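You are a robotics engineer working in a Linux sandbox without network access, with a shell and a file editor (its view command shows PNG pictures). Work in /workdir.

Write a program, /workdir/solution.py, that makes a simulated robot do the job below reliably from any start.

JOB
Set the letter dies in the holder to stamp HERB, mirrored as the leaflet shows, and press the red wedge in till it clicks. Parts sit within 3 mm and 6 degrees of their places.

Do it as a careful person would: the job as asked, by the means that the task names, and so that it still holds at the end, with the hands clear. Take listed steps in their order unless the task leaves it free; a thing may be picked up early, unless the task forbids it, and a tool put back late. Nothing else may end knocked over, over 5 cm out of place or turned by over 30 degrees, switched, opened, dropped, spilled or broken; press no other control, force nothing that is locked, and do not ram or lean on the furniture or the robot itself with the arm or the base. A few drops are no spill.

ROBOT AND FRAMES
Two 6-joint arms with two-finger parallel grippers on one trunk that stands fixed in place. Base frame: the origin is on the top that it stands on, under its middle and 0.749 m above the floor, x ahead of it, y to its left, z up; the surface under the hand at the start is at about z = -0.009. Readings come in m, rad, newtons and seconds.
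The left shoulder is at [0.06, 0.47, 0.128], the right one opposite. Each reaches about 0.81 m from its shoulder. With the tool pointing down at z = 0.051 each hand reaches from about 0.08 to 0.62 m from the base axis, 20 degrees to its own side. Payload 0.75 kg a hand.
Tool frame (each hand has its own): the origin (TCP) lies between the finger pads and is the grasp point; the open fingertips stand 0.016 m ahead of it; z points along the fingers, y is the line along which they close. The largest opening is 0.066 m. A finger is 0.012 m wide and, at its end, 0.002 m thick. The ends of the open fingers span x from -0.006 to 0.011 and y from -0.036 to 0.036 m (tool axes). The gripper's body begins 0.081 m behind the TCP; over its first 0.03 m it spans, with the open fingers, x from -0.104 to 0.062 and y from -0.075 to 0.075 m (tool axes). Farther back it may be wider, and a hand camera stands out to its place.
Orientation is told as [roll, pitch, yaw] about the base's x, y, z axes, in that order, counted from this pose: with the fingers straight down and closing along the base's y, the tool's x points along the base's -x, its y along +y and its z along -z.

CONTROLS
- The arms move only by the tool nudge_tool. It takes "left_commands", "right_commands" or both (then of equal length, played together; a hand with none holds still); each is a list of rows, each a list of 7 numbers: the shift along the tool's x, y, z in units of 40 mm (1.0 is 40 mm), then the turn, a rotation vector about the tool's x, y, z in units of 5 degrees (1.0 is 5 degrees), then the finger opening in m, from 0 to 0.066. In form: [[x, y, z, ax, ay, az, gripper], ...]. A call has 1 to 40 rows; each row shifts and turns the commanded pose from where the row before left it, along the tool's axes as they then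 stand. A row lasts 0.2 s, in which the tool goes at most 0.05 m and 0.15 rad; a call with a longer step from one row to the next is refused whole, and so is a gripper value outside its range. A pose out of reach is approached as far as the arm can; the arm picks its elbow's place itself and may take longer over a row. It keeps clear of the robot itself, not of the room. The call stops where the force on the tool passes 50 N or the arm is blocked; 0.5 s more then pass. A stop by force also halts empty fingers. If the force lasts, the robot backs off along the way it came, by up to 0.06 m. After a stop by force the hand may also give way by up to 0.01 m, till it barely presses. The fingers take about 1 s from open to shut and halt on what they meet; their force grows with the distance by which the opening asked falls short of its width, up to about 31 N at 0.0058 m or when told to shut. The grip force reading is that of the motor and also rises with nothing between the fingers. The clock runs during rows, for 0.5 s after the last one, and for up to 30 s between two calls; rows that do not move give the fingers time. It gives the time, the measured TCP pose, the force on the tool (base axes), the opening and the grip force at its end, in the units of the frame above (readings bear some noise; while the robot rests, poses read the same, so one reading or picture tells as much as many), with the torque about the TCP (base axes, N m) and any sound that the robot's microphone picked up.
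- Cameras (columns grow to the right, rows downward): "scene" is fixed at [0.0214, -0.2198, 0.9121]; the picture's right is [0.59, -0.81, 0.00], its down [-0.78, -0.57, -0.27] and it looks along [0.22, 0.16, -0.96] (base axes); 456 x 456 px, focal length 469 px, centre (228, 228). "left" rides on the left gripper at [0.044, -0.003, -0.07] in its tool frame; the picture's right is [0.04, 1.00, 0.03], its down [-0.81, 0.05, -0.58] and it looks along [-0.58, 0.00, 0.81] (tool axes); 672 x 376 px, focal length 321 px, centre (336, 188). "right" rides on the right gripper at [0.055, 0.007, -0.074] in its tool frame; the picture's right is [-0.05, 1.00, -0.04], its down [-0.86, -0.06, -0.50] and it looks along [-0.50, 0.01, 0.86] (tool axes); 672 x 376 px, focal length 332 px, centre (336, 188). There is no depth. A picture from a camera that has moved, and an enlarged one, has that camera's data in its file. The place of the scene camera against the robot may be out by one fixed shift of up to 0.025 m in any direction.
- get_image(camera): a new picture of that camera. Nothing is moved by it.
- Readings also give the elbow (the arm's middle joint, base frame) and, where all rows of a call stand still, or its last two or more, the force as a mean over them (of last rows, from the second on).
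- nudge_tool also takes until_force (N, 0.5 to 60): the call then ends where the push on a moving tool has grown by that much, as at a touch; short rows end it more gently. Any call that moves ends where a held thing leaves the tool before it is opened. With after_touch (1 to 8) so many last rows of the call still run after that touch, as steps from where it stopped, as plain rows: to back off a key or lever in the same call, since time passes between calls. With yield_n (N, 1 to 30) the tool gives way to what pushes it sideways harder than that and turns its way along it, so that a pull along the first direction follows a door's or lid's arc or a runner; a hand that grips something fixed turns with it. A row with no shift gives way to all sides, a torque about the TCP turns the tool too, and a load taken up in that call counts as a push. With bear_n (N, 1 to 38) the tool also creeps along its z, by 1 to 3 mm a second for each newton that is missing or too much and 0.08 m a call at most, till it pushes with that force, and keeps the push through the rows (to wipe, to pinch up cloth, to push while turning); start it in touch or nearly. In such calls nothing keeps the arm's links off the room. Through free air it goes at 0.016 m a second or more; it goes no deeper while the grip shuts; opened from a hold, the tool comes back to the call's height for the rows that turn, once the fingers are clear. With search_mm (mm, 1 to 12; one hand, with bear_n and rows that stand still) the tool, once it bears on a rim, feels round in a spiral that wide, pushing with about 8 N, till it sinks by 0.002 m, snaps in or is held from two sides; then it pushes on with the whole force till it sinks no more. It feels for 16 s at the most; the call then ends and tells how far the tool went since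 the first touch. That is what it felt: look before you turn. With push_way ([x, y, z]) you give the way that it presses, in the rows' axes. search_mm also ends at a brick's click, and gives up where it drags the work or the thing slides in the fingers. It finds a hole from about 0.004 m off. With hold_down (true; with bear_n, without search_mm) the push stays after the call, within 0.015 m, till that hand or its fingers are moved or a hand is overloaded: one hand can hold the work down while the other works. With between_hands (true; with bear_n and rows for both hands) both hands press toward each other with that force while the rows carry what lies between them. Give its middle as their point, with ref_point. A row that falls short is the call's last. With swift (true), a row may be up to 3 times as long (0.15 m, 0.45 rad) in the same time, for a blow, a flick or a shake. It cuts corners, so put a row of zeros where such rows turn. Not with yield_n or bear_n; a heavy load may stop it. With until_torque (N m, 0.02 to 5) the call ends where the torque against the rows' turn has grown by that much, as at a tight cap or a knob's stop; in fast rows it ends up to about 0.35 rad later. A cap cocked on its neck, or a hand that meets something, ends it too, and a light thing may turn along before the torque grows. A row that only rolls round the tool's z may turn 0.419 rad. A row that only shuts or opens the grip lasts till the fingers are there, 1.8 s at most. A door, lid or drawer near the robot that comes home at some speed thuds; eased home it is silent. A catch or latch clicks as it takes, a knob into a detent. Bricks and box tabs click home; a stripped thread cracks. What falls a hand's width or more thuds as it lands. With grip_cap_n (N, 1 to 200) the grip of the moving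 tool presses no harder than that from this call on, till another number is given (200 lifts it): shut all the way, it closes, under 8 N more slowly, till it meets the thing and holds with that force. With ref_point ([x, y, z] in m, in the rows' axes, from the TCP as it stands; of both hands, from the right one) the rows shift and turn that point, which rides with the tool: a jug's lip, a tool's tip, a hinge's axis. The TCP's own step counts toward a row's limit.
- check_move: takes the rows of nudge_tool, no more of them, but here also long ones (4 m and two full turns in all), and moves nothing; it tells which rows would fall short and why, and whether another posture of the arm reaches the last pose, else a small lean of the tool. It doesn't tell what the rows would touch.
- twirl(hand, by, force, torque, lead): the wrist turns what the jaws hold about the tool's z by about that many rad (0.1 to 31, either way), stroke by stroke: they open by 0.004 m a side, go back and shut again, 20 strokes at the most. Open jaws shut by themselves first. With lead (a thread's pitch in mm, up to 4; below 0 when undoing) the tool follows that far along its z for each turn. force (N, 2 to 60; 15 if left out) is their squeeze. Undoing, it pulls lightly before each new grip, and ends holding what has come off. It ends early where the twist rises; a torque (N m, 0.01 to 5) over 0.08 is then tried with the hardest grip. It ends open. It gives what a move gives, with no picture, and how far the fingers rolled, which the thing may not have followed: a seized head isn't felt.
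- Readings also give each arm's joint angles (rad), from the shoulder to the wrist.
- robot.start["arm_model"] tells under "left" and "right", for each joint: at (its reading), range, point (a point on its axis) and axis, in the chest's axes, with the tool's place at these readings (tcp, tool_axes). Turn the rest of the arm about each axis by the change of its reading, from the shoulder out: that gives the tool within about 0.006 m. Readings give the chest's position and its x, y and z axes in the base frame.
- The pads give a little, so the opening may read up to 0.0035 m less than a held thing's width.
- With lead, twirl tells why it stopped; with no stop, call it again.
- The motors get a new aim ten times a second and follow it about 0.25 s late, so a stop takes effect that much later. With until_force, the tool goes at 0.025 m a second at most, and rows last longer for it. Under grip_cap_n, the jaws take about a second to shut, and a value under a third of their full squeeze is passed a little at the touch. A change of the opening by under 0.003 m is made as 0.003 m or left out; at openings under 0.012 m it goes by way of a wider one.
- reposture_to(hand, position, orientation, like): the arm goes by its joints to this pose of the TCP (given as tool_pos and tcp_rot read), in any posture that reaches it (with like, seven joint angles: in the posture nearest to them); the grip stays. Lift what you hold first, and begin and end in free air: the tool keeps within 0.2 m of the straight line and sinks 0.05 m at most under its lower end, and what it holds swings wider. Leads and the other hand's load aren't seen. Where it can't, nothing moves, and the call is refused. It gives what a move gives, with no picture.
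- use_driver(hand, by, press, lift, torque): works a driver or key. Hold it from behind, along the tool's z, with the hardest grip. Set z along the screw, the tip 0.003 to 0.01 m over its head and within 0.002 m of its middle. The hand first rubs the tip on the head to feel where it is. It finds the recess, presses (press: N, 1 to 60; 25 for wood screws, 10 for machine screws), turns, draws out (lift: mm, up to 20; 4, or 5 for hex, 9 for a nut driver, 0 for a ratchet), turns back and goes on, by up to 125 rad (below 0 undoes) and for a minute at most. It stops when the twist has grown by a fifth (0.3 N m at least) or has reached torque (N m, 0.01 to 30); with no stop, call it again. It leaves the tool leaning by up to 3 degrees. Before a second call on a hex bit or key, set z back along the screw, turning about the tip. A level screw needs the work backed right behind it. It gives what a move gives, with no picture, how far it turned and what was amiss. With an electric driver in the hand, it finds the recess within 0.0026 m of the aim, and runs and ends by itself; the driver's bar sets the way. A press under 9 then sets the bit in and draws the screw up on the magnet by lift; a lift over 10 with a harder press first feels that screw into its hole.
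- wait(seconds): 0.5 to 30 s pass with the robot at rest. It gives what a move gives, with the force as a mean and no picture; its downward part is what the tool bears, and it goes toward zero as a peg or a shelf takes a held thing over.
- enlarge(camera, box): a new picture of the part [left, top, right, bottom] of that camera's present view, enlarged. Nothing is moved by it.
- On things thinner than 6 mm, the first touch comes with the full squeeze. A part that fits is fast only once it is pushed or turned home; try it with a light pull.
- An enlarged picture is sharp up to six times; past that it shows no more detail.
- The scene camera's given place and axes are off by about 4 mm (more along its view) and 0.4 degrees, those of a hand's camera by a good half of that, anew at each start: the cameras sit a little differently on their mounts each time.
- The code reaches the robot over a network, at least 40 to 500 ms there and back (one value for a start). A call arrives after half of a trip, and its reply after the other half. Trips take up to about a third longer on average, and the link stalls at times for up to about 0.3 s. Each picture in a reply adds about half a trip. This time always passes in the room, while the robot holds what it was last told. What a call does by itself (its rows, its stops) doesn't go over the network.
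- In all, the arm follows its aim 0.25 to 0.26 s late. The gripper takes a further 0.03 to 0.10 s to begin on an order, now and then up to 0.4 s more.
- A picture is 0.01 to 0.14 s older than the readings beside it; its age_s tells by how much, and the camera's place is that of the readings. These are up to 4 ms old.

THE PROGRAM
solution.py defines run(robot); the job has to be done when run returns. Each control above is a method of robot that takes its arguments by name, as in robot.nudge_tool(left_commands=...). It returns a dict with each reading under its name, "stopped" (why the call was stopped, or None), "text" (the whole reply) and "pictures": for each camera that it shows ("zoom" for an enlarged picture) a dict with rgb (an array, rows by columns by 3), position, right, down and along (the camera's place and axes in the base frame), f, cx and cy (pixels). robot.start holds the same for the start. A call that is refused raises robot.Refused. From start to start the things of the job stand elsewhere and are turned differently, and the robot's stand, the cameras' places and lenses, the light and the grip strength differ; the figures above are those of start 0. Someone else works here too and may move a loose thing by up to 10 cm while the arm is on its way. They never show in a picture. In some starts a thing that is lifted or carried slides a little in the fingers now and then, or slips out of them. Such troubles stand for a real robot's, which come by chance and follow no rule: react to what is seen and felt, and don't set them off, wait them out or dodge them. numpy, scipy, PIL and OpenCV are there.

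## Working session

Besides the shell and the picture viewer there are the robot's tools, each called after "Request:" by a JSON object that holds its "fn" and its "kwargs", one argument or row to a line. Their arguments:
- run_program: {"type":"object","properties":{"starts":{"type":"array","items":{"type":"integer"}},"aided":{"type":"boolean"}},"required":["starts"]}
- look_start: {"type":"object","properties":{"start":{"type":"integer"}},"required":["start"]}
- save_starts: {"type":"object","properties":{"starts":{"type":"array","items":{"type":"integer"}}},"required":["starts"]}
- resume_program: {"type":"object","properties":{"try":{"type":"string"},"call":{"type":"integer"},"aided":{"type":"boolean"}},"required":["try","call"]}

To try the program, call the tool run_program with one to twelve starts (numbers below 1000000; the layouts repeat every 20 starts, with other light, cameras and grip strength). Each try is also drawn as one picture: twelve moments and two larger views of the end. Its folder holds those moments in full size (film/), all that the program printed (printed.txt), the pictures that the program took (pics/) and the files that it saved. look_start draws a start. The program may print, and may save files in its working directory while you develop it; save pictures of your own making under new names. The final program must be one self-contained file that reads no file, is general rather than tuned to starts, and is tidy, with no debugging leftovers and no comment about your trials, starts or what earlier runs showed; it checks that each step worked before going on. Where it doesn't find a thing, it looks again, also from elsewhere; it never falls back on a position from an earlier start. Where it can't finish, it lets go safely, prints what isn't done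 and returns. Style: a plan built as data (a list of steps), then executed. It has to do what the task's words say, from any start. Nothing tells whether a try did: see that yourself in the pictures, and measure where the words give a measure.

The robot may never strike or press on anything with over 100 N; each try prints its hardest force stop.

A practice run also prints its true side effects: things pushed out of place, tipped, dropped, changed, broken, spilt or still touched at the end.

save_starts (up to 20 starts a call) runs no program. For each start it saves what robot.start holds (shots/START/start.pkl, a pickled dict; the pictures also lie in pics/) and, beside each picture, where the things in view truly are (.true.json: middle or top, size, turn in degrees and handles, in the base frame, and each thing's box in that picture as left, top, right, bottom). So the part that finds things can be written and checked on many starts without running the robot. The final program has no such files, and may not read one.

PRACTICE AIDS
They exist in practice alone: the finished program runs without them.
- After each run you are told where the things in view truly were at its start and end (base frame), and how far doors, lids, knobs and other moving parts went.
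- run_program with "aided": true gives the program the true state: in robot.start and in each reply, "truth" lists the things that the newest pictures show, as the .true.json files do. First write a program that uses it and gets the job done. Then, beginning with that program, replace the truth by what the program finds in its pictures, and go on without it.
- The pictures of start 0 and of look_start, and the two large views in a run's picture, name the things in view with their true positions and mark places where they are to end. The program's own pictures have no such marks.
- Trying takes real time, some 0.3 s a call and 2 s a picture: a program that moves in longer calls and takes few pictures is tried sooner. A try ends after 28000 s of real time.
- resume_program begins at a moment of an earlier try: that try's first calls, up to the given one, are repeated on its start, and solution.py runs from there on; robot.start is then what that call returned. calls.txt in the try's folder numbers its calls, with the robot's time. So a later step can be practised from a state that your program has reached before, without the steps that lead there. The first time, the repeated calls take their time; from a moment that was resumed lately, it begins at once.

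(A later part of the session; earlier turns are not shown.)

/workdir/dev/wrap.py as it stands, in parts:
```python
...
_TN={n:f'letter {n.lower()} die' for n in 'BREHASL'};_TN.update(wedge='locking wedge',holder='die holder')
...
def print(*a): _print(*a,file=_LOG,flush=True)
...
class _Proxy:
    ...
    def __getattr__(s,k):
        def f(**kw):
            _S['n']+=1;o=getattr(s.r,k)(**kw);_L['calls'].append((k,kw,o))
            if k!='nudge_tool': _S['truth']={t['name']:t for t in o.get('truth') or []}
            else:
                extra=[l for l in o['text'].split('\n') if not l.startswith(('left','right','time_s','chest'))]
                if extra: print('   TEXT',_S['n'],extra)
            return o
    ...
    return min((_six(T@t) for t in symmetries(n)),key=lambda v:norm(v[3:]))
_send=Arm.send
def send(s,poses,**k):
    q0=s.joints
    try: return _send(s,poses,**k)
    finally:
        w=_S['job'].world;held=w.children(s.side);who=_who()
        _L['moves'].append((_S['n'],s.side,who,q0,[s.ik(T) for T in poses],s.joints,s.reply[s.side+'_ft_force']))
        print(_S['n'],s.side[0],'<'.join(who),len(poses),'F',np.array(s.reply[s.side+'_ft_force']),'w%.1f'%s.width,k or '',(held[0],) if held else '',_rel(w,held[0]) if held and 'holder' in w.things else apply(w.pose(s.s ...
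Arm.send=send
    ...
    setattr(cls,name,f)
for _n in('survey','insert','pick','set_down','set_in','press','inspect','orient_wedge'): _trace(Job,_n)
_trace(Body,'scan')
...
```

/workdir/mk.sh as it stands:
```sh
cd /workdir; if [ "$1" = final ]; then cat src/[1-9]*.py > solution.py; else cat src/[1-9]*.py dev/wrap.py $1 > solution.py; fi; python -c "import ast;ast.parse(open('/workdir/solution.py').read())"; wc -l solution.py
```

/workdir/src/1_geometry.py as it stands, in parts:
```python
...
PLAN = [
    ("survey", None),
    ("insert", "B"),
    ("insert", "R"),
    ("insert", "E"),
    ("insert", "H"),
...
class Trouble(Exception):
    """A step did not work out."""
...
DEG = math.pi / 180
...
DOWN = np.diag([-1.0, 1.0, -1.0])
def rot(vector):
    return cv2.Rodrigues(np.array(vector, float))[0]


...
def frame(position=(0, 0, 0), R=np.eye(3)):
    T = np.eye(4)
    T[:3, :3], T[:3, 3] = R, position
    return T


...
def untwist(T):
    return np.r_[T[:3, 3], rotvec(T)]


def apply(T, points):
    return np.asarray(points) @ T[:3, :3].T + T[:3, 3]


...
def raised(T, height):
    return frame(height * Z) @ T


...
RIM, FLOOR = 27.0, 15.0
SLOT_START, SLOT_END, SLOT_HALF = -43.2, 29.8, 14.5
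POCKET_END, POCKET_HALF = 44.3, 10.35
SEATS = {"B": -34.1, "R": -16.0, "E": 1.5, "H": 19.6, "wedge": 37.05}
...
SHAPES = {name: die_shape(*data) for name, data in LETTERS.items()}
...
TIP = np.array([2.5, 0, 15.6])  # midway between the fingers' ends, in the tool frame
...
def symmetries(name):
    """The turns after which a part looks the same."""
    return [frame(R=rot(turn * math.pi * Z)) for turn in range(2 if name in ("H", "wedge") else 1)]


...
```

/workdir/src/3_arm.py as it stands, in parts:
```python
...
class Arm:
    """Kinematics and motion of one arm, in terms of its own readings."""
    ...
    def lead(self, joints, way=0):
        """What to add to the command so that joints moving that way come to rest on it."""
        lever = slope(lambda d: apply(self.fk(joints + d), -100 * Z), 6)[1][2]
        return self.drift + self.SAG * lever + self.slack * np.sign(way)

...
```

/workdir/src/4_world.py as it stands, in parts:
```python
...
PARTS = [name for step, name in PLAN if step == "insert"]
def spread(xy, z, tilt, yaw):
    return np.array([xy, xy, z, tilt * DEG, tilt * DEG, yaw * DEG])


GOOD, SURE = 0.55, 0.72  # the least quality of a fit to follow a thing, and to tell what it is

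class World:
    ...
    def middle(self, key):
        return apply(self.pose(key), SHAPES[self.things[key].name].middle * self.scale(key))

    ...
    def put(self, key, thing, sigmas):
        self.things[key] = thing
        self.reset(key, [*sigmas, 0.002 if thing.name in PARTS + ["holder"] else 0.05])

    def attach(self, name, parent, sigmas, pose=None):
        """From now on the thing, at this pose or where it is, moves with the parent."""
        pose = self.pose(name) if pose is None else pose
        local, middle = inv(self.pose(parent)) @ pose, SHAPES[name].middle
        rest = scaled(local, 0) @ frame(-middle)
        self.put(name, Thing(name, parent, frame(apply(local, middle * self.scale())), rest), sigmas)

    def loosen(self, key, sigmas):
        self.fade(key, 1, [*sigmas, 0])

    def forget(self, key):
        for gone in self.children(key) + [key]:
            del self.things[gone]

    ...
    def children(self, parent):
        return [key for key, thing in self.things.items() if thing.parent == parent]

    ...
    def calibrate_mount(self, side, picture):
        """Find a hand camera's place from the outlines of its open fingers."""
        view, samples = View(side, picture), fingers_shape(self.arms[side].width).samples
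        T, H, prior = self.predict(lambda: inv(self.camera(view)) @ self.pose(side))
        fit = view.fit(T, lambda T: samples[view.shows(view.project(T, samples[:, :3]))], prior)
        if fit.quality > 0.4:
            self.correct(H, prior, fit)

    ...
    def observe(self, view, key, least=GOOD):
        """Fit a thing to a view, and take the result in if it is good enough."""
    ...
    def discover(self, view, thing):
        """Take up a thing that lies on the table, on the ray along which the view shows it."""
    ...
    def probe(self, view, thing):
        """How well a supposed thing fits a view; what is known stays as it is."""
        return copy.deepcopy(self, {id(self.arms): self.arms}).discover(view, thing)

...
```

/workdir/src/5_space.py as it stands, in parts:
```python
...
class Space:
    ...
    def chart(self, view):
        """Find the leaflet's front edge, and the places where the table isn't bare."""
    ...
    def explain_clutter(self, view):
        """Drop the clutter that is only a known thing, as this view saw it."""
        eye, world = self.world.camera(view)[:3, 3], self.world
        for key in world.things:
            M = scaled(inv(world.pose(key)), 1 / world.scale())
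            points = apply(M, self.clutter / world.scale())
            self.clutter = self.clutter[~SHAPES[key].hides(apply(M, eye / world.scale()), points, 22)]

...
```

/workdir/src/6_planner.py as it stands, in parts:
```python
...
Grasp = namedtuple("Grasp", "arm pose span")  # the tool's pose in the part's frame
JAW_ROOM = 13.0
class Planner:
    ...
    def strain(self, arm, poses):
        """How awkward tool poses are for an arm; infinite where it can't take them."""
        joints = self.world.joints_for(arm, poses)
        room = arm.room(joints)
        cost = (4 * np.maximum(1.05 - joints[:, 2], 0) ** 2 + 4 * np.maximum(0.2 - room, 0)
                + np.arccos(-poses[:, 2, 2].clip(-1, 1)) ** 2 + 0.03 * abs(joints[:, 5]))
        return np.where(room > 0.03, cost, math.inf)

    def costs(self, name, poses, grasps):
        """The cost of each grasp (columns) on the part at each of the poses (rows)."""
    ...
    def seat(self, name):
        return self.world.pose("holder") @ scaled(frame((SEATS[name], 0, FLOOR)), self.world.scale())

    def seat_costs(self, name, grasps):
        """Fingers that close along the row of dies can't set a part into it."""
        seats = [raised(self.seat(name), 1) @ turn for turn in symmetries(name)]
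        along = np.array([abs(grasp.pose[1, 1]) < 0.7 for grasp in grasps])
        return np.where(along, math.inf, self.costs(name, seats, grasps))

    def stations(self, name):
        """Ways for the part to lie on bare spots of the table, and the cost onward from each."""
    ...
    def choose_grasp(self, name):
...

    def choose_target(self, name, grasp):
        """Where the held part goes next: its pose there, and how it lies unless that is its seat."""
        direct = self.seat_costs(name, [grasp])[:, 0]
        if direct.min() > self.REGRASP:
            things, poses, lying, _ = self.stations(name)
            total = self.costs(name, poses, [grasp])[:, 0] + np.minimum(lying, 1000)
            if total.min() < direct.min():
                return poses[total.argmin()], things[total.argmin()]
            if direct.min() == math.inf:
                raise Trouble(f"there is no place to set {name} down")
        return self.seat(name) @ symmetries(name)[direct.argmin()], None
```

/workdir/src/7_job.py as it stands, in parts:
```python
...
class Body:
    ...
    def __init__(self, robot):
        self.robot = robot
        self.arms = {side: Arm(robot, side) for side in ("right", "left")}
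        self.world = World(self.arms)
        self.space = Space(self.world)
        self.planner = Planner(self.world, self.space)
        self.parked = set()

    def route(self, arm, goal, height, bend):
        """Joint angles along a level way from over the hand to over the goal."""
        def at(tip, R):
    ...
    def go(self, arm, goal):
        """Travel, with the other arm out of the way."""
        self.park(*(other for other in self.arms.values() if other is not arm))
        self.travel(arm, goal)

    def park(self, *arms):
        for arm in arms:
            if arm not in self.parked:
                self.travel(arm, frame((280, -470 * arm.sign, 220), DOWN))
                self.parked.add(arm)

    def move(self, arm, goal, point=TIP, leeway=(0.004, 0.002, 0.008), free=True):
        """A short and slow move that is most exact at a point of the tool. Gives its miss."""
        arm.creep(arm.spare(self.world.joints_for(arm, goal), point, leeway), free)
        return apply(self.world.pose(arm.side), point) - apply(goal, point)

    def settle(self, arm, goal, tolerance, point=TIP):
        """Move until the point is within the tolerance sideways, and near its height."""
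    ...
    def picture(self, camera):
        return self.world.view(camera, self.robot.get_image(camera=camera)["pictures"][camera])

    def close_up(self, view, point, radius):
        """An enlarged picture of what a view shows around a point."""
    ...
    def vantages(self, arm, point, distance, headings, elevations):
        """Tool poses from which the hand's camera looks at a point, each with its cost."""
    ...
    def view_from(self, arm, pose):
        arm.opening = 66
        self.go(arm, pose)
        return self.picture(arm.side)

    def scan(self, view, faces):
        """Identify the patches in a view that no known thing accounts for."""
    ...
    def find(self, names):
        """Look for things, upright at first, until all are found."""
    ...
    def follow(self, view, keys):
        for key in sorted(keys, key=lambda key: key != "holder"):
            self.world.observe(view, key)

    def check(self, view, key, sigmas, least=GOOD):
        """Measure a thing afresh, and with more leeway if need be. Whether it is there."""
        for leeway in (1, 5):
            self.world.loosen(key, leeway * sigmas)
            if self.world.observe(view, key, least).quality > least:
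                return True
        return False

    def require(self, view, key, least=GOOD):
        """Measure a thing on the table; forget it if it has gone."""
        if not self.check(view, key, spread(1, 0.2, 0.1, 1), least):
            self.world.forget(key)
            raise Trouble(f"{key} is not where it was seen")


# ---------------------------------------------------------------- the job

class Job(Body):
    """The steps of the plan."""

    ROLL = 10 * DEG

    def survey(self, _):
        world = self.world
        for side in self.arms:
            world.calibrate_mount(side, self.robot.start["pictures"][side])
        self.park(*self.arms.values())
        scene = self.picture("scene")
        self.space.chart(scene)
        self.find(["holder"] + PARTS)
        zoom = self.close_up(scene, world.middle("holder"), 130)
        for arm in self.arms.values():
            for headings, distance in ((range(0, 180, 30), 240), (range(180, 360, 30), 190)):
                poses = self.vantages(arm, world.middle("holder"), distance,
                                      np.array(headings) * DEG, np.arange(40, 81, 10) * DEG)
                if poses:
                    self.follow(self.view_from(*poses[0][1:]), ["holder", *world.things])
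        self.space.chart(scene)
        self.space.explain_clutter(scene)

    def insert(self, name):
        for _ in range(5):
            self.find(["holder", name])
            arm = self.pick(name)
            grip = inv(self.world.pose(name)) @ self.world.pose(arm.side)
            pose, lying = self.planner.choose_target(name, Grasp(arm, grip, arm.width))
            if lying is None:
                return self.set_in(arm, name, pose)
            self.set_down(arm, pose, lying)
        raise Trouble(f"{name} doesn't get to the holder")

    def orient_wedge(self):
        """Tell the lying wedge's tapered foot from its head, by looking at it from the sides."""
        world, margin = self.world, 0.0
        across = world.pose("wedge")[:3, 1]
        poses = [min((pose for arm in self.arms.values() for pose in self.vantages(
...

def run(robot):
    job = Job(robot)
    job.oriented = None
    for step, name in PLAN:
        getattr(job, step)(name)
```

View /workdir/pics/a.png

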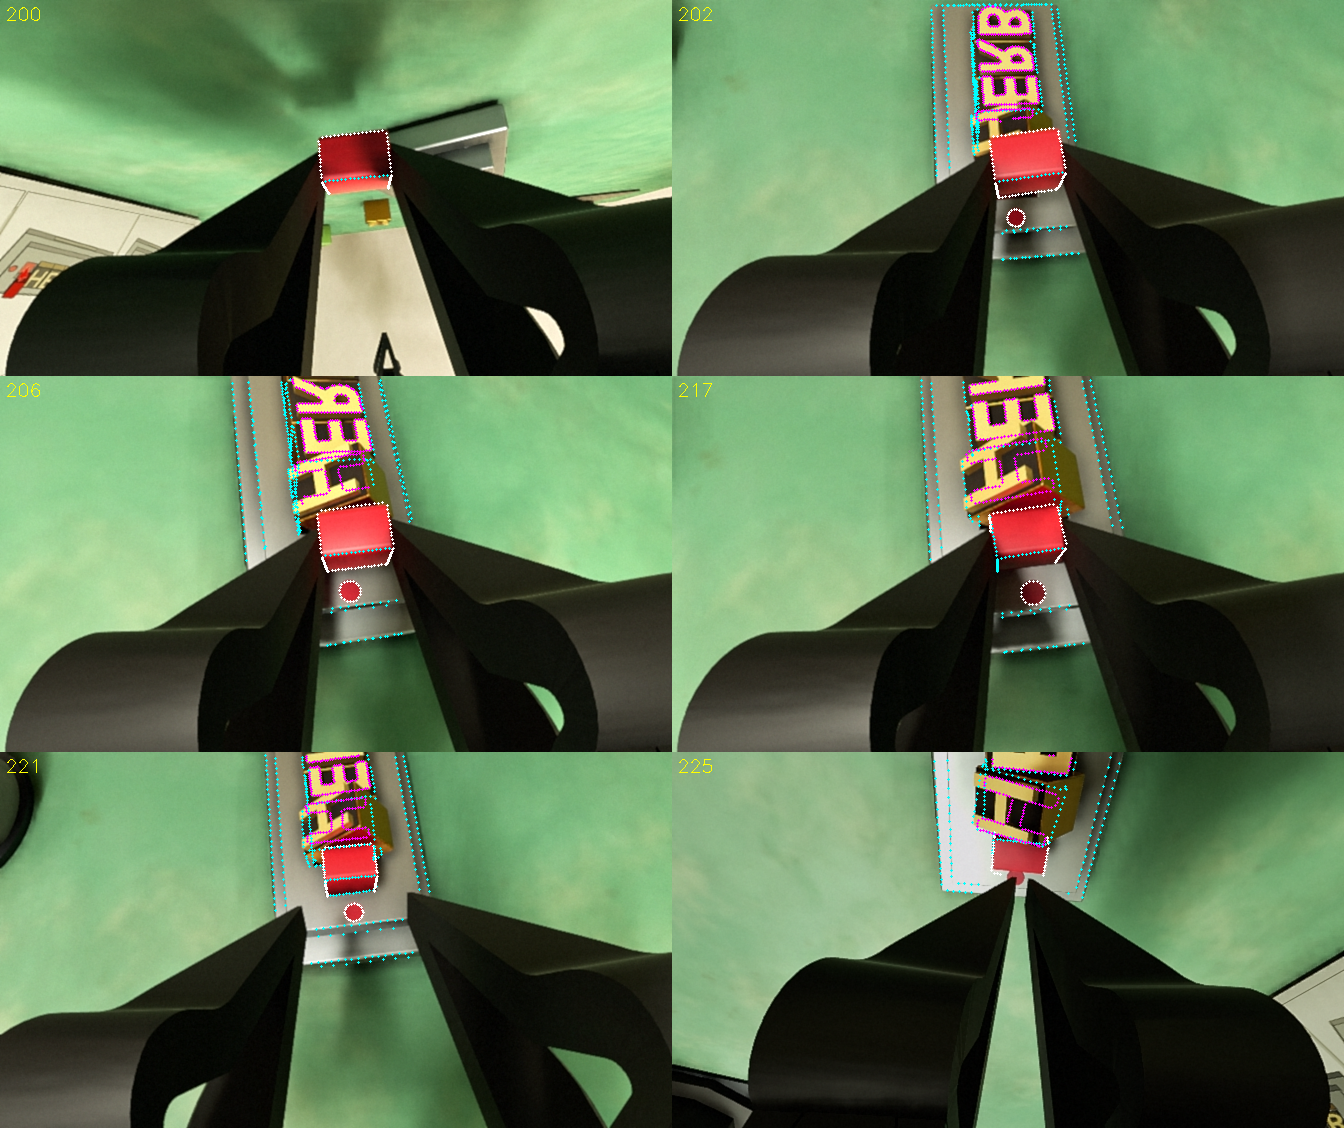

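```bash
cd /workdir && python - <<'EOF'
s=open('src/7_job.py').read()
i=s.index('# ---------------------------------------------------------------- the job')
body=s[:i]
body=body.replace('''        arm.opening = 66
        self.go(arm, pose)
''','''        if not self.world.children(arm.side):
            arm.opening = 66
        self.go(arm, pose)
''')
open('src/7_body.py','w').write(body)
import os;os.remove('src/7_job.py')
open('src/8_job.py','w').write('''# ---------------------------------------------------------------- the job

class Job(Body):
    """The steps of the plan."""

    SLIP = np.array([0.6, 0.15, 0.6, 0.3 * DEG, 2 * DEG, 0.3 * DEG])  # in the tool's axes
    SEATED = spread(0.4, 0.2, 0.3, 0.6)

    def __init__(self, robot):
        super().__init__(robot)
        self.done, self.oriented = set(), None

    def remaining(self):
        """The plan from the first step on that isn't done or has come undone."""
        self.done = {(step, name) for step, name in self.done if not name or self.is_seated(name)}
        return [step for step in PLAN if step not in self.done]

    def perform(self, step, name):
        getattr(self, step)(*filter(None, [name]))
        self.done.add((step, name))

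    def recover(self):
        """Set down what is still held, and draw the hands back."""
        world = self.world
        for arm in set(self.arms.values()) - self.parked:
            arm.grip(arm.opening)
            for name in world.children(arm.side):
                if arm.width < arm.opening + 1.5:
                    world.forget(name)
            if not world.children(arm.side):
                self.let_go(arm)
        self.park(*self.arms.values())
        for arm in self.arms.values():
            for name in world.children(arm.side):
                self.scan(self.picture("scene"), [Z])
                self.set_down(arm, *self.planner.choose_station(name, self.grasp(arm, name))[1:])
                self.park(arm)

    def survey(self):
        world = self.world
        self.park(*self.arms.values())
        scene = self.picture("scene")
        self.space.chart(scene)
        self.find(["holder"] + PARTS)
        for arm in self.arms.values():
            for headings, distance in ((range(0, 180, 30), 240), (range(180, 360, 30), 190)):
                poses = self.vantages(arm, world.middle("holder"), distance,
                                      np.array(headings) * DEG, np.arange(40, 81, 10) * DEG)
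                if poses:
                    self.follow(self.view_from(*poses[0][1:]), ["holder", *world.things])
        self.space.chart(scene)
        self.space.explain_clutter(scene)

    def insert(self, name):
        for _ in range(5):
            self.find(["holder", name])
            arm = self.pick(name)
            pose, lying = self.planner.choose_target(name, self.grasp(arm, name))
            if lying is None:
                return self.set_in(arm, name, pose)
            self.set_down(arm, pose, lying)
        raise Trouble(f"{name} doesn't get to the holder")

    def orient_wedge(self):
        """Tell the lying wedge's tapered foot from its head, by looking at it from the sides."""
        world, margin = self.world, 0.0
        across = world.pose("wedge")[:3, 1]
        poses = [min((pose for arm in self.arms.values() for pose in self.vantages(
            arm, world.middle("wedge"), 170, math.atan2(across[1], across[0])
            + np.array([turn - 15, turn, turn + 15]) * DEG, np.array([30, 40]) * DEG)),
            key=lambda pose: pose[0], default=None) for turn in (-20, 20, 160, 200)]
        for _, arm, pose in sorted(filter(None, poses), key=lambda pose: pose[0]):
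            zoom = self.close_up(self.view_from(arm, pose), world.middle("wedge"), 26)
            self.require(zoom, "wedge", 0.3)
            seen = world.lying("wedge")
            flipped = seen._replace(rest=seen.rest @ frame(2 * SHAPES["wedge"].middle, DOWN))
            margin += world.probe(zoom, seen).quality - world.probe(zoom, flipped).quality
            if margin < 0:
                world.discover(zoom, flipped)
                margin = -margin
            if margin > 0.2:
                break
        self.oriented = world.things["wedge"]

    def pick(self, name):
        world = self.world
        if name == "wedge" and world.things[name] is not self.oriented:
            self.orient_wedge()
        arm, grip, span = self.planner.choose_grasp(name)
        arm.opening = span + JAW_ROOM
        self.go(arm, world.pose(name) @ grip @ frame(-45 * Z))
        self.require(self.close_up(self.picture(arm.side), world.middle(name), 40), name, SURE)
        self.settle(arm, world.pose(name) @ grip @ frame(-18 * Z), 2)
        self.require(self.picture(arm.side), name)
        self.settle(arm, world.pose(name) @ grip, 1)
        arm.grip(span - 7)
        if abs(arm.width - span + 1.5) > 3:
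            world.forget(name)
            raise Trouble(f"the fingers missed {name}")
        world.attach(name, arm.side, spread(1, 1, 0.7, 1))
        self.move(arm, raised(world.pose(arm.side), 25))
        self.check_hold(self.picture(arm.side), name)
        return arm

    def grasp(self, arm, name):
        return Grasp(arm, inv(self.world.pose(name)) @ self.world.pose(arm.side), arm.width)

    def check_hold(self, view, name):
        if not self.check(view, name, self.SLIP, FAINT if name == "wedge" else GOOD):
            raise Trouble(f"{name} is not in the fingers as it should be")

    def let_go(self, arm):
        arm.follow([arm.joints + arm.lead(arm.joints)], 0.2)
        arm.grip(min(arm.width + JAW_ROOM, 66))

    def set_down(self, arm, pose, lying):
        world, name = self.world, lying.name
        self.go(arm, raised(pose, 35) @ self.grasp(arm, name).pose)
        view = self.picture(arm.side)
        self.follow(view, world.children("table"))
        self.check(view, name, self.SLIP)
        self.settle(arm, raised(pose, 6) @ self.grasp(arm, name).pose, 2)
        self.move(arm, raised(pose, -0.5) @ self.grasp(arm, name).pose, free=False)
        self.let_go(arm)
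        world.put(name, lying, spread(2, 0.1, 0.2, 3))
        self.oriented = lying
        self.move(arm, world.pose(arm.side) @ frame(-35 * Z))

    def look_at_holder(self, arm):
        """Measure the holder, the parts in it and the part in the hand."""
        view = self.picture(arm.side)
        self.require(view, "holder")
        for name in self.world.children(arm.side):
            self.check_hold(view, name)
        for name in self.world.children("holder"):
            self.world.loosen(name, self.SEATED)
            self.world.observe(view, name)
        return view

    def set_in(self, arm, name, seat):
        """Dip one edge of the tilted part into the slot, lean it on the wall, slide it down."""
        world, scale = self.world, self.world.scale()
        turn = inv(self.planner.seat(name)) @ seat
        half, roll = SHAPES[name].size * scale / 2, 3 / SHAPES[name].size[1]
        end, side = np.multiply((POCKET_END, POCKET_HALF) if name == "wedge"
                                else (SLOT_END, SLOT_HALF), scale)

        def aim(x, off_wall, depth, tilt=roll):
            place = frame((x, wall * (side - off_wall), RIM * scale - depth), rot(-wall * tilt * X))
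            pose = world.pose("holder") @ place @ frame(-wall * half[1] * Y) @ turn
            return pose @ self.grasp(arm, name).pose

        def feel(*stop):
            """Move in touch with the holder. Gives the depth that the low edge reaches."""
            low_edge = apply(inv(turn @ self.grasp(arm, name).pose), wall * half[1] * Y)
            self.move(arm, aim(*stop), low_edge, (0.012, 0.003, 0.025), free=False)
            return RIM * scale - apply(self.in_holder(arm.side), low_edge)[2]

        def enter():
            entry = min(self.row_end(name) + half[0] + 3, end - half[0] - 2)
            self.settle(arm, aim(entry + 2, 3, -3), 1.2)
            for stop in ((entry, 3, -3), (entry, 3, 6), (entry - 1, 3, 6), (entry - 1, -2, 6)):
                feel(*stop)
            return any(feel(entry - push / 2, -push, 11) > 5.5 for push in (2, 4))

        home, strains = SEATS[name] * scale, {}
        for wall in (1, -1):
            strains[wall] = self.planner.strain(arm, aim(home, 3, -26)[None])[0]
        wall = min(strains, key=strains.get)
        self.go(arm, aim(home + 5, 3, -28))
        for _ in range(4):
            self.look_at_holder(arm)
            self.settle(arm, aim(home + 4, 3, -22), 2)
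            self.settle(arm, aim(home + 4, 3, -4), 2)
            self.look_at_holder(arm)
            if enter():
                break
            self.move(arm, raised(world.pose(arm.side), 25))
        else:
            raise Trouble(f"{name} doesn't enter the holder")
        feel(self.in_holder(name)[0, 3], 0, 11, 0)
        feel(home if name in PARTS[-2:] else self.row_end(name) + half[0] - 1.5, 0.4, 11.5, 0)
        self.look_at_holder(arm)
        if self.in_holder(name)[2, 3] > RIM * scale - 5:
            raise Trouble(f"{name} doesn't go down into the holder")
        self.let_go(arm)
        world.attach(name, "holder", spread(1, 1.5, 0.7, 1.5), self.planner.seat(name))
        self.move(arm, world.pose(arm.side) @ frame(-40 * Z))
        self.check_seat(self.look_at_holder(arm), name)

    def in_holder(self, key):
        return inv(self.world.pose("holder")) @ self.world.pose(key)

    def row_end(self, name):
        """Where, along the holder, the parts before this one end."""
        scale, before = self.world.scale(), PARTS[:PARTS.index(name)]
        packed = (SLOT_START + sum(SHAPES[other].size[0] for other in before)) * scale
        if not before:
            return packed
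        side = apply(self.in_holder(before[-1]), SHAPES[before[-1]].size * (0.5, 0, 0.7) * scale)
        return max(packed, side[0])

    def is_seated(self, name):
        if name not in self.world.children("holder"):
            return False
        off = untwist(inv(self.planner.seat(name)) @ self.world.pose(name))
        unpressed = 2.5 if name == "wedge" else 0
        return norm([*off[:2], max(off[2] - unpressed, 0)]) < 3 and norm(off[3:]) < 6 * DEG

    def check_seat(self, view, name):
        if not self.check(view, name, self.SEATED, FAINT if name == "wedge" else GOOD):
            self.world.forget(name)
        if not self.is_seated(name):
            raise Trouble(f"{name} doesn't sit in its place")

    def press(self, name):
        """Push the wedge home with the shut fingers."""
        world = self.world
        top = apply(self.in_holder(name), 2 * SHAPES[name].middle * world.scale()) + X

        def aim(yaw, height):
            return world.pose("holder") @ frame(top + height * Z, rot(yaw * Z) @ DOWN) @ frame(-TIP)

        arm, yaw = min(itertools.product(self.arms.values(), np.arange(4) * math.pi / 2),
                       key=lambda way: self.planner.strain(way[0], aim(way[1], 20)[None])[0])
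        self.check_seat(self.view_from(arm, aim(yaw, 25)), name)
        self.look_at_holder(arm)
        arm.grip(4)
        self.settle(arm, aim(yaw, 3), 1)
        for force in (10, 20, 30, 38):
            arm.send([arm.command] * 10, bear_n=force)
            self.picture(arm.side)
            if "click" in arm.reply["text"]:
                break
        self.move(arm, raised(world.pose(arm.side), 30))
        arm.grip(66)
        self.look_at_holder(arm)

    def inspect(self):
        self.park(*self.arms.values())


''')
open('src/9_run.py','w').write('''def run(robot):
    job, troubles = Job(robot), 0
    while job.remaining() and troubles < 4:
        try:
            job.perform(*job.remaining()[0])
        except (Trouble, robot.Refused) as trouble:
            print("Trouble:", trouble)
            troubles += 1
            job.recover()
    for step, name in job.remaining():
        print("Not done:", step, name or "")
''')
import re
p='src/4_world.py';s=open(p).read()
s=s.replace("GOOD, SURE = 0.55, 0.72  # the least quality of a fit to follow a thing, and to tell what it is",
"FAINT, GOOD, SURE = 0.3, 0.55, 0.72  # qualities of a fit: it is there; to follow it; to name it")
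open(p,'w').write(s)
p='src/6_planner.py';s=open(p).read()
i=s.index('    def choose_target')
s=s[:i]+'''    def choose_station(self, name, grasp):
        """The best way to set the held part on the table: its cost, its pose and how it lies."""
        things, poses, onward, _ = self.stations(name)
        total = self.costs(name, poses, [grasp])[:, 0] + np.minimum(onward, 1000)
        return total.min(), poses[total.argmin()], things[total.argmin()]

    def choose_target(self, name, grasp):
        """Where the held part goes next: its pose there, and how it lies unless that is its seat."""
        direct = self.seat_costs(name, [grasp])[:, 0]
        options = [(direct.min(), self.seat(name) @ symmetries(name)[direct.argmin()], None)]
        if direct.min() > self.REGRASP:
            options.append(self.choose_station(name, grasp))
        cost, pose, lying = min(options, key=lambda option: option[0])
        if cost == math.inf:
            raise Trouble(f"there is no place to set {name} down")
        return pose, lying


'''
open(p,'w').write(s)
p='src/7_body.py';s=open(p).read()
s=s.replace('''        self.parked = set()
''','''        self.parked = set()
        for side in self.arms:
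            self.world.calibrate_mount(side, robot.start["pictures"][side])
''')
open(p,'w').write(s)
p='dev/wrap.py';s=open(p).read()
s=s.replace('''            if k!='nudge_tool': _S['truth']={t['name']:t for t in o.get('truth') or []}
            else:''','''            _S['truth']={t['name']:t for t in o.get('truth') or []}
            if k=='nudge_tool':''')
s=s.replace('''_send=Arm.send''','''def _true(w,key):
    t=_S['truth'].get(_TN[key]);h=_S['truth'].get('die holder')
    return f" TRUE mid{rot(-h['yaw']*DEG*Z)@(np.array(t['centre'])-h['centre'])*1000-np.array([SEATS[key],0,FLOOR-13.5+SHAPES[key].size[2]/2])*w.scale()} {(t['yaw']-h['yaw']+180)%360-180} {t['tilt']}" if t and h else ''
_send=Arm.send''')
s=s.replace("else apply(w.pose(s.side),TIP))","else apply(w.pose(s.side),TIP),_true(w,held[0]) if held else _true(w,'wedge') if 'press' in who else '')")
s=re.sub(r"            if t and h: ex\+=.*\n","            ex+=_true(w,key)\n",s)
s=s.replace("'orient_wedge'): _trace","'orient_wedge','recover'): _trace")
open(p,'w').write(s)
EOF
sh mk.sh
```

```text
1486 solution.py
```

Request:
{"fn": "run_program", "kwargs": {
  "starts": [5,2],
  "aided": true
}}

```text
start 5: the program ran to its end; ended at 742 s after 378 calls; force stops 0; side effects: none; picture: runs/013_start5/film.png
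truly, at the start (base frame, m): letter b die middle [0.323, 0.08, 0.011], turned 152.0 degrees; letter r die middle [0.303, -0.16, 0.011], turned -59.0 degrees; letter e die middle [0.246, -0.115, 0.011], turned 54.0 degrees; letter h die middle [0.115, -0.116, 0.011], turned -79.0 degrees; locking wedge middle [0.391, -0.155, 0.004], turned 115.0 degrees; die holder middle [0.24, 0.054, 0.011], turned -67.0 degrees; leaflet middle [0.569, -0.002, 0.12], turned -90.0 degrees; letter s die middle [0.276, 0.209, 0.011], turned 88.0 degrees; letter l die middle [0.32, -0.213, 0.011], turned -99.0 degrees; letter a die middle [0.204, 0.186, 0.011], turned -91.0 degrees; herb soap bar middle [0.399, 0.411, 0.015], turned -21.0 degrees
truly, at the end (base frame, m): letter b die middle [0.312, 0.124, 0.011], turned -59.0 degrees; letter r die middle [0.239, 0.057, 0.027], turned -67.0 degrees; letter e die middle [0.179, -0.041, 0.011], turned -89.0 degrees; letter h die middle [0.249, 0.033, 0.027], turned -67.0 degrees; locking wedge middle [0.357, 0.065, 0.009], turned -60.0 degrees; herb soap bar middle [0.399, 0.411, 0.015], turned -21.0 degrees; letter l die middle [0.32, -0.213, 0.011], turned -99.0 degrees; letter s die middle [0.276, 0.209, 0.011], turned 88.0 degrees; letter a die middle [0.204, 0.186, 0.011], turned -91.0 degrees

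start 2: the program ran to its end; ended at 447 s after 257 calls; force stops 0; side effects: none; picture: runs/013_start2/film.png
truly, at the start (base frame, m): letter b die middle [0.279, 0.038, 0.004], turned 26.0 degrees; letter r die middle [0.274, -0.253, 0.004], turned 34.0 degrees; letter e die middle [0.108, -0.107, 0.004], turned 38.0 degrees; letter h die middle [0.177, -0.261, 0.004], turned 17.0 degrees; locking wedge middle [0.204, -0.363, -0.003], turned -9.0 degrees; letter l die middle [0.173, -0.317, 0.004], turned -88.0 degrees; herb soap bar middle [0.477, 0.186, 0.008], turned -49.0 degrees; leaflet middle [0.541, -0.213, 0.123], turned -87.0 degrees; die holder middle [0.316, -0.116, 0.003], turned -120.0 degrees
truly, at the end (base frame, m): letter b die middle [0.355, -0.043, 0.018], turned -120.0 degrees; letter r die middle [0.346, -0.058, 0.018], turned -120.0 degrees; letter e die middle [0.338, -0.073, 0.018], turned -120.0 degrees; letter h die middle [0.329, -0.087, 0.018], turned 60.0 degrees; locking wedge middle [0.32, -0.103, 0.017], turned -120.0 degrees; letter l die middle [0.173, -0.317, 0.004], turned -88.0 degrees; leaflet middle [0.541, -0.213, 0.123], turned -87.0 degrees; herb soap bar middle [0.477, 0.186, 0.008], turned -49.0 degrees; letter a die middle [0.266, 0.099, 0.004], turned -93.0 degrees; die holder middle [0.338, -0.072, 0.003], turned -120.0 degrees
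```

```bash
cd /workdir && grep -n -B12 -A6 "TROUBLE in set_in" runs/013_start5/log.txt | cut -c1-200 | head -90; sed -n '/>> press/,$p' runs/013_start2/log.txt | cut -c1-250; grep TROUBLE runs/013_start2/log.txt
```

```text
353-   230 fit l holder 0.91 [ 1.0  0.3  0.2 -0.2 -0.1 -0.1] 
354-   230 fit l wedge 0.62 [-0.3 -0.0  0.4 -0.1  0.3 -0.1] rel[ 1.8  1.3 18.3  8.9  0.6 -0.1] TRUE mid[ 3.3 -1.4 18.8] 0.0 11
355-   230 fit l E 0.96 [-1.3  0.1 -0.2  0.1  1.5  0.1] rel[-4.4  1.5 -1.0  2.5  6.0  0.8] TRUE mid[-0.6 -0.4 -0.1] 0.0 0
356-   230 fit l H 0.91 [-0.1  0.1  0.1  0.3 -0.1  0.1] rel[-1.2  1.5 -1.1  2.5 -0.5  0.8] TRUE mid[-1.1 -0.6 -0.1] 0.0 0
357-231 l settle<set_in 5 F [  5.3 -12.6  -0.5] w19.9  ('wedge',) [-0.5  3.2 18.2  9.2  0.0  0.1]  TRUE mid[ 0.9  0.7 18.8] 0.0 11
358-232 l feel<set_in 3 F [ 1.9 -6.6 -0.2] w19.9  ('wedge',) [-0.5  3.1 18.2  9.2  0.0  0.1]  TRUE mid[ 0.9  0.7 18.8] 0.0 11
359-233 l feel<set_in 5 F [-1.5  2.9  3.3] w19.9  ('wedge',) [-0.4  2.7 10.8  9.2  0.5  0.1]  TRUE mid[ 0.9  0.7 10.8] 0.0 11
360-234 l feel<set_in 5 F [  5.8 -13.1   0.6] w19.9  ('wedge',) [-0.7  2.7 10.3  9.0 -0.5 -0.2]  TRUE mid[ 0.9  0.7 10.8] 0.0 11
361-235 l feel<set_in 5 F [0.1 2.3 6.6] w19.9  ('wedge',) [-0.8  2.6 10.6  8.4 -0.5  0.1]  TRUE mid[ 0.9  0.7 10.8] 0.0 10
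362-236 l feel<set_in 4 F [-2.8 10.8  8.2] w19.9  ('wedge',) [-0.6  2.3 10.7  8.0 -0.4  0.4]  TRUE mid[ 0.9  0.7 10.8] 0.0 10
363-237 l feel<set_in 5 F [-1.4 10.1  7.6] w19.9  ('wedge',) [-0.6  2.5 10.5  8.9 -0.2  0.3]  TRUE mid[ 0.9  0.7 10.8] 0.0 11
364-238 l set_in<insert 11 F [-1.2  2.3 -5.8] w19.9  ('wedge',) [-0.5  2.5 35.5  8.9 -0.3  0.4]  TRUE mid[ 0.9  0.7 35.8] 0.0 11
365:!! TROUBLE in set_in wedge doesn't enter the holder
366-!! TROUBLE in insert wedge doesn't enter the holder
367-Trouble: wedge doesn't enter the holder
368->> recover []
369-239 l grip<recover 4 F [-1.2  2.2 -4.6] w19.9  ('wedge',) [-0.4  2.5 35.7  8.9 -0.3  0.4]  TRUE mid[ 0.9  0.7 35.8] 0.0 11
370-240 l travel<park 24 F [ 1.6 -1.3 -3.5] w19.9  ('wedge',) [-415.0  193.0  173.7   -0.1   -1.8   68.2] 
371->> scan []
--
399-   261 fit l E 0.76 [ 0.2 -0.3  0.4 -0.2  0.3 -0.2] rel[ 5.2 -1.2 42.4 -6.3 -0.0  0.3] TRUE mid[ 4.7 -0.5 42.9] 0.0 6
400-   261 fit l R 0.90 [ 0.4 -0.0 -0.1  0.4 -0.3  0.1] rel[-1.2  0.1 -0.1 -0.4  1.0  0.3] TRUE mid[-0.8 -0.2 -0.1] 0.0 0
401-262 l settle<set_in 4 F [-0.2 -2.3  2.5] w28.9  ('E',) [ 3.0 -2.5 35.2 -6.6  0.1 -0.3]  TRUE mid[ 3.0 -2.0 35.9] -1.0 6
402-263 l settle<set_in 5 F [ 2.2 -4.7 16.3] w28.9  ('E',) [ 8.8 -2.8 30.3 -6.7 -1.2 -0.0]  TRUE mid[ 8.4 -2.1 30.9] -1.0 7
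403-264 l settle<set_in 6 F [ 1.0 -3.1 19.5] w28.9  ('E',) [ 9.7 -2.6 30.4 -6.6 -1.7 -0.0]  TRUE mid[ 8.8 -1.1 30.9] 0.0 7
404-265 l settle<set_in 6 F [ 0.6 -1.8 21.8] w28.9  ('E',) [ 9.7 -2.6 30.3 -6.6 -1.8 -0.0]  TRUE mid[ 8.8 -1.1 30.9] 0.0 7
405-266 l settle<set_in 7 F [-2.8  6.8 19.6] w28.9  ('E',) [ 9.6 -2.4 30.4 -6.6 -1.4 -0.1]  TRUE mid[ 8.8 -1.1 30.9] -1.0 7
406-267 l settle<set_in 6 F [-1.2  0.8 27.4] w28.9  ('E',) [10.0 -2.6 29.6 -6.6 -1.7 -0.0]  TRUE mid[ 9.7 -1.5 29.9] 0.0 5
407-268 l settle<set_in 6 F [ 1.0 -6.0 30.6] w28.9  ('E',) [ 9.9 -2.3 29.6 -6.5 -1.7 -0.1]  TRUE mid[ 9.7 -1.5 29.9] 0.0 5
408-269 l settle<set_in 6 F [ 4.0 -8.0 31.8] w28.9  ('E',) [ 9.7 -2.5 29.2 -6.4 -1.8 -0.2]  TRUE mid[ 8.8 -1.1 29.9] 0.0 5
409-270 l settle<set_in 7 F [-4.2  5.9 24.6] w28.9  ('E',) [ 9.0 -2.4 29.4 -6.4 -1.6 -0.2]  TRUE mid[ 8.8 -1.1 29.9] 0.0 4
410-271 l settle<set_in 5 F [-2.4  2.4 24.1] w28.9  ('E',) [ 8.3 -1.8 29.2 -6.2 -1.2 -0.2]  TRUE mid[ 7.9 -0.8 29.9] 0.0 4
411:!! TROUBLE in set_in the left hand is held up
412-!! TROUBLE in insert the left hand is held up
413-Trouble: the left hand is held up
414->> recover []
415-272 l grip<recover 4 F [-2.7  3.3 26.0] w28.9  ('E',) [ 7.9 -1.8 29.2 -6.2 -1.1 -0.2]  TRUE mid[ 7.0 -0.4 29.9] 0.0 4
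416-273 l travel<park 24 F [ 4.5 -0.1 -0.7] w28.9  ('E',) [-380.6  184.6  166.3   -2.2    1.7   67.6] 
417->> scan []
--
472-316 l feel<set_in 4 F [ 3.4 -5.7 -4.5] w28.9  ('E',) [ 2.4 -2.7 15.9 -6.1  0.1 -0.1]  TRUE mid[ 0.3 -0.8 15.9] 0.0 6
473-317 l feel<set_in 6 F [-4.1  9.0  4.5] w28.9  ('E',) [ 2.5 -2.4 11.2 -6.1  0.4  0.0]  TRUE mid[ 0.3 -0.8 10.9] 0.0 6
474-318 l feel<set_in 3 F [-0.3  2.0  3.8] w28.9  ('E',) [ 2.2 -2.4 11.3 -6.1  0.5  0.0]  TRUE mid[ 0.3 -0.8 10.9] 0.0 6
475-319 l feel<set_in 3 F [-1.1  2.6  1.5] w28.9  ('E',) [ 2.1  0.6  9.5 -5.3  0.7 -0.2]  TRUE mid[0.1 1.5 9.9] -1.0 5
476-320 l feel<set_in 4 F [ 2.9 -7.1  7.7] w28.9  ('E',) [ 2.0 -0.4  7.4 -6.3 -0.6 -0.0]  TRUE mid[0.1 1.5 7.9] 0.0 6
477-321 l feel<set_in 8 F [-3.6 11.8 13.5] w28.9  ('E',) [ 1.8  0.5  8.8 -0.4 -0.4 -0.1]  TRUE mid[-0.2  0.5  8.9] 0.0 1
478-322 l feel<set_in 5 F [ 4.0 -6.7  8.3] w28.9  ('E',) [ 2.3  0.6  8.8 -0.4 -1.4  0.2]  TRUE mid[-0.2  0.5  8.9] 0.0 1
479-   323 fit l holder 0.83 [ 1.3  0.2 -0.0  0.1 -0.1 -0.4] 
480-   323 fit l E 0.56 [-0.0  0.0 -0.3 -0.3 -0.6  0.1] rel[ 0.9  0.4  8.5 -0.7 -1.9  0.7] TRUE mid[-0.2  0.5  8.9] 0.0 1
481-   323 fit l R 0.90 [ 0.6 -0.1 -0.1 -0.3 -0.2  0.0] rel[-0.6  0.2 -0.4 -0.2 -0.6  0.2] TRUE mid[-0.4  0.7 -0.1] 0.0 0
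482-   323 fit l B 0.93 [-0.4 -0.1  0.1 -0.3  1.2 -0.2] rel[-3.0 -0.1 -0.1 -0.9  4.4 -0.1] TRUE mid[-0.9  1.3 -0.1] 0.0 0
483-   323 fit l H 0.86 [ 1.8 -1.0  1.4  0.3  0.1 -0.6] rel[ 0.5  0.4  0.0  3.0 -0.3  0.4] TRUE mid[ 0.2 -0.1  0.9] 0.0 3
484:!! TROUBLE in set_in E doesn't go down into the holder
485-!! TROUBLE in insert E doesn't go down into the holder
486-Trouble: E doesn't go down into the holder
487->> recover []
488-324 l grip<recover 4 F [ 2.5 -7.8  9.3] w28.9  ('E',) [ 0.1  0.4  8.3 -0.7 -2.0  0.8]  TRUE mid[-0.2  0.5  8.9] 0.0 1
489-325 l travel<park 23 F [ 2.7 -2.3 -2.2] w28.9  ('E',) [-381.6  187.3  173.7    0.2   -1.4   68.5] 
490->> scan []
--
522-   350 fit l H 0.87 [-0.3  0.2 -0.3 -1.3  0.1  0.7] rel[ 0.4  0.4 -0.1  2.0 -0.2  0.9] TRUE mid[ 0.2 -0.1 -0.1] 0.0 0
523-351 l settle<set_in 3 F [ 2.4 -4.7  0.7] w28.9  ('B',) [ 1.4  3.1 35.5  6.2  0.4  0.2]  TRUE mid[ 1.7  2.4 34.9] 0.0 7
524-352 l settle<set_in 3 F [ 2.4 -5.0 -1.6] w28.9  ('B',) [ 5.0  1.8 35.4  5.9 -0.5  0.1]  TRUE mid[ 4.5  1.2 34.9] 0.0 6
525-353 l settle<set_in 6 F [ 1.6 -4.3 14.9] w28.9  ('B',) [ 7.7  1.5 27.6  5.8 -1.1 -0.1]  TRUE mid[ 7.6  1.0 27.9] 0.0 6
526-354 l settle<set_in 5 F [-3.6  8.6 15.1] w28.9  ('B',) [ 8.1  1.8 28.2  6.1 -0.8  0.2]  TRUE mid[ 8.5  0.6 27.9] 0.0 7
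527-355 l settle<set_in 4 F [-0.2 -0.8 19.4] w28.9  ('B',) [ 8.7  1.9 28.1  6.3 -1.4  0.1]  TRUE mid[ 8.5  0.6 27.9] 0.0 7
528-356 l settle<set_in 6 F [-3.8  6.6 19.6] w28.9  ('B',) [ 9.0  1.8 27.7  6.5 -0.9 -0.0]  TRUE mid[ 8.5  0.6 27.9] 0.0 7
529-357 l settle<set_in 4 F [ 1.0 -5.0 27.3] w28.9  ('B',) [ 9.5  2.0 27.5  6.7 -1.5 -0.2]  TRUE mid[ 8.9  1.5 26.9] 0.0 7
530-358 l settle<set_in 6 F [-4.0  9.3 22.1] w28.9  ('B',) [ 9.6  2.3 27.9  6.9 -1.0  0.1]  TRUE mid[ 9.9  1.1 27.9] 0.0 7
531-359 l settle<set_in 4 F [ 1.4 -4.9 30.4] w28.9  ('B',) [ 9.5  2.4 27.4  6.4 -1.3 -0.2]  TRUE mid[ 9.9  1.1 26.9] 0.0 6
532-360 l settle<set_in 5 F [ 2.3 -6.0 32.1] w28.9  ('B',) [ 9.7  2.6 27.2  6.3 -1.7  0.1]  TRUE mid[ 9.9  1.1 26.9] 0.0 6
533-361 l settle<set_in 6 F [ 2.5 -3.0  1.2] w28.9  ('B',) [-1.3  0.9  6.2  5.9  2.3 -0.0]  TRUE mid[-0.4  0.0  5.9] 0.0 6
534:!! TROUBLE in set_in the left hand is held up
535-!! TROUBLE in insert the left hand is held up
536-Trouble: the left hand is held up
537->> recover []
538-362 l grip<recover 4 F [ 0.9 -3.4  1.9] w28.9  ('B',) [-1.0  0.9  3.2  5.9  2.4 -0.0]  TRUE mid[-0.4  0.0  2.9] 0.0 6
539-363 l travel<park 23 F [ 4.9  0.0 -0.5] w28.9  ('B',) [-346.8  182.2  170.6   -1.0    1.6   68.4] 
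540->> scan []
>> press ['wedge']
240 r travel<view_from 6 F [0.7 2.8 3.0] w66.0   [ 303.5 -131.6   59.8] 
   241 fit r wedge 0.90 [ 0.0 -0.0  0.3  0.0 -0.4 -0.2] rel[ 1.2 -0.1  3.8 -0.0 -1.1  0.2] TRUE mid[-0.5  0.0  1.9] 0.0 0
   242 fit r holder 0.89 [-0.4  0.0  0.6  0.2  0.2  0.1] 
   242 fit r E 0.92 [ 0.0  0.1 -0.4 -0.0 -0.1 -0.2] rel[-1.2 -0.0 -0.7 -0.6  1.0  0.0] TRUE mid[-0.6  0.5  0.2] 0.0 0
   242 fit r wedge 0.90 [ 0.4  0.0 -0.0  0.0 -0.3 -0.2] rel[ 1.6 -0.1  3.6 -0.0 -1.4 -0.1] TRUE mid[-0.5  0.0  1.9] 0.0 0
   242 fit r R 0.92 [ 0.2 -0.0 -0.1 -0.3 -0.0  0.1] rel[-1.4 -0.4 -0.6 -1.3  1.4  0.6] TRUE mid[0.1 0.2 0.2] 0.0 0
   242 fit r H 0.91 [ 0.0  0.0 -0.2  0.0 -0.0 -0.0] rel[ 0.0 -0.4 -0.0 -0.7 -0.8  0.2] TRUE mid[-0.4  0.5  0.2] -180.0 0
   242 fit r B 0.93 [ 0.1  0.1 -0.1  0.0 -0.0 -0.0] rel[-1.2 -0.1 -0.5 -0.8  1.4  0.2] TRUE mid[-0.1  0.2  0.2] 0.0 0
243 r grip<press 4 F [1.4 1.8 3.7] w3.3   [ 303.1 -131.7   59.4]  TRUE mid[-0.5  0.0  1.9] 0.0 0
244 r settle<press 6 F [1.1 1.6 2.8] w3.3   [ 301.7 -130.4   37.5]  TRUE mid[-0.5  0.0  1.9] 0.0 0
245 r settle<press 4 F [ 2.2  3.8 -0.7] w3.3   [ 301.8 -131.2   37.0]  TRUE mid[-0.5  0.0  1.9] 0.0 0
   TEXT 246 ['heard: snap']
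246 r press<perform 10 F [ 1.4  2.7 12.6] w3.3 {'bear_n': 10}  [ 305.0 -126.8   31.2]  TRUE mid[-0.5  0.0  0.9] 0.0 0
248 r press<perform 10 F [-1.6 -1.5 21.6] w3.3 {'bear_n': 20}  [ 307.0 -124.3   31.1]  TRUE mid[0.4 0.5 0.9] 0.0 0
250 r press<perform 10 F [-3.2 -1.8 33.2] w3.3 {'bear_n': 30}  [ 310.6 -120.0   31.3]  TRUE mid[0.4 0.5 0.9] 0.0 0
252 r press<perform 10 F [-5.2 -7.4 42.4] w3.6 {'bear_n': 38}  [ 315.1 -114.1   31.4]  TRUE mid[0.4 0.5 0.9] 0.0 0
254 r press<perform 13 F [0.6 2.9 9.9] w3.3   [ 324.4 -102.1   31.9]  TRUE mid[0.4 0.5 0.9] 1.0 0
255 r grip<press 4 F [-2.0 -4.1  0.3] w66.0   [ 323.9 -102.3   32.5]  TRUE mid[ 0.4 -0.1  0.9] 0.0 0
   256 fit r holder 0.69 [-0.5  1.0  0.6 -0.0  0.3  0.4] 
   256 fit r E -0.29 [-3.9  0.1  0.2  0.9 -0.1 -0.4] rel[-1.3 -0.1 -0.8 -0.6  1.0  0.0] TRUE mid[-0.6  0.5  0.2] 0.0 0
   256 fit r wedge -0.47 [-0.8 -0.3 -0.1  0.1 -0.1 -0.2] rel[ 1.5 -0.1  3.6 -0.0 -1.4 -0.1] TRUE mid[ 0.4 -0.1  0.9] 0.0 0
   256 fit r R 0.11 [ 1.7 -0.3 -0.5 -0.1  0.6 -0.3] rel[-1.4 -0.4 -0.7 -1.3  1.3  0.6] TRUE mid[-0.8 -0.1  0.2] 0.0 0
   256 fit r H -0.29 [ 1.5  0.8 -0.2  0.1 -0.0 -0.0] rel[ 0.0 -0.4 -0.1 -0.7 -0.9  0.2] TRUE mid[-1.3 -0.3  0.2] -180.0 0
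   256 fit r B 0.46 [ 0.7  0.3 -0.0  0.2  1.3 -0.3] rel[-1.1 -0.2 -0.6 -0.7  1.3  0.2] TRUE mid[-1.0  0.2  0.2] 0.0 0
>> inspect []
257 r travel<park 21 F [-0.6  0.6 -3.3] w66.0   [ 271.0 -474.5  137.9] 
cpu 22 scale 0.957 [array([-0.0, -0.5, -0.1,  0.0,  0.5, -0.9]), array([ 0.4,  0.0, -0.5, -2.1,  1.1,  1.6])]
```

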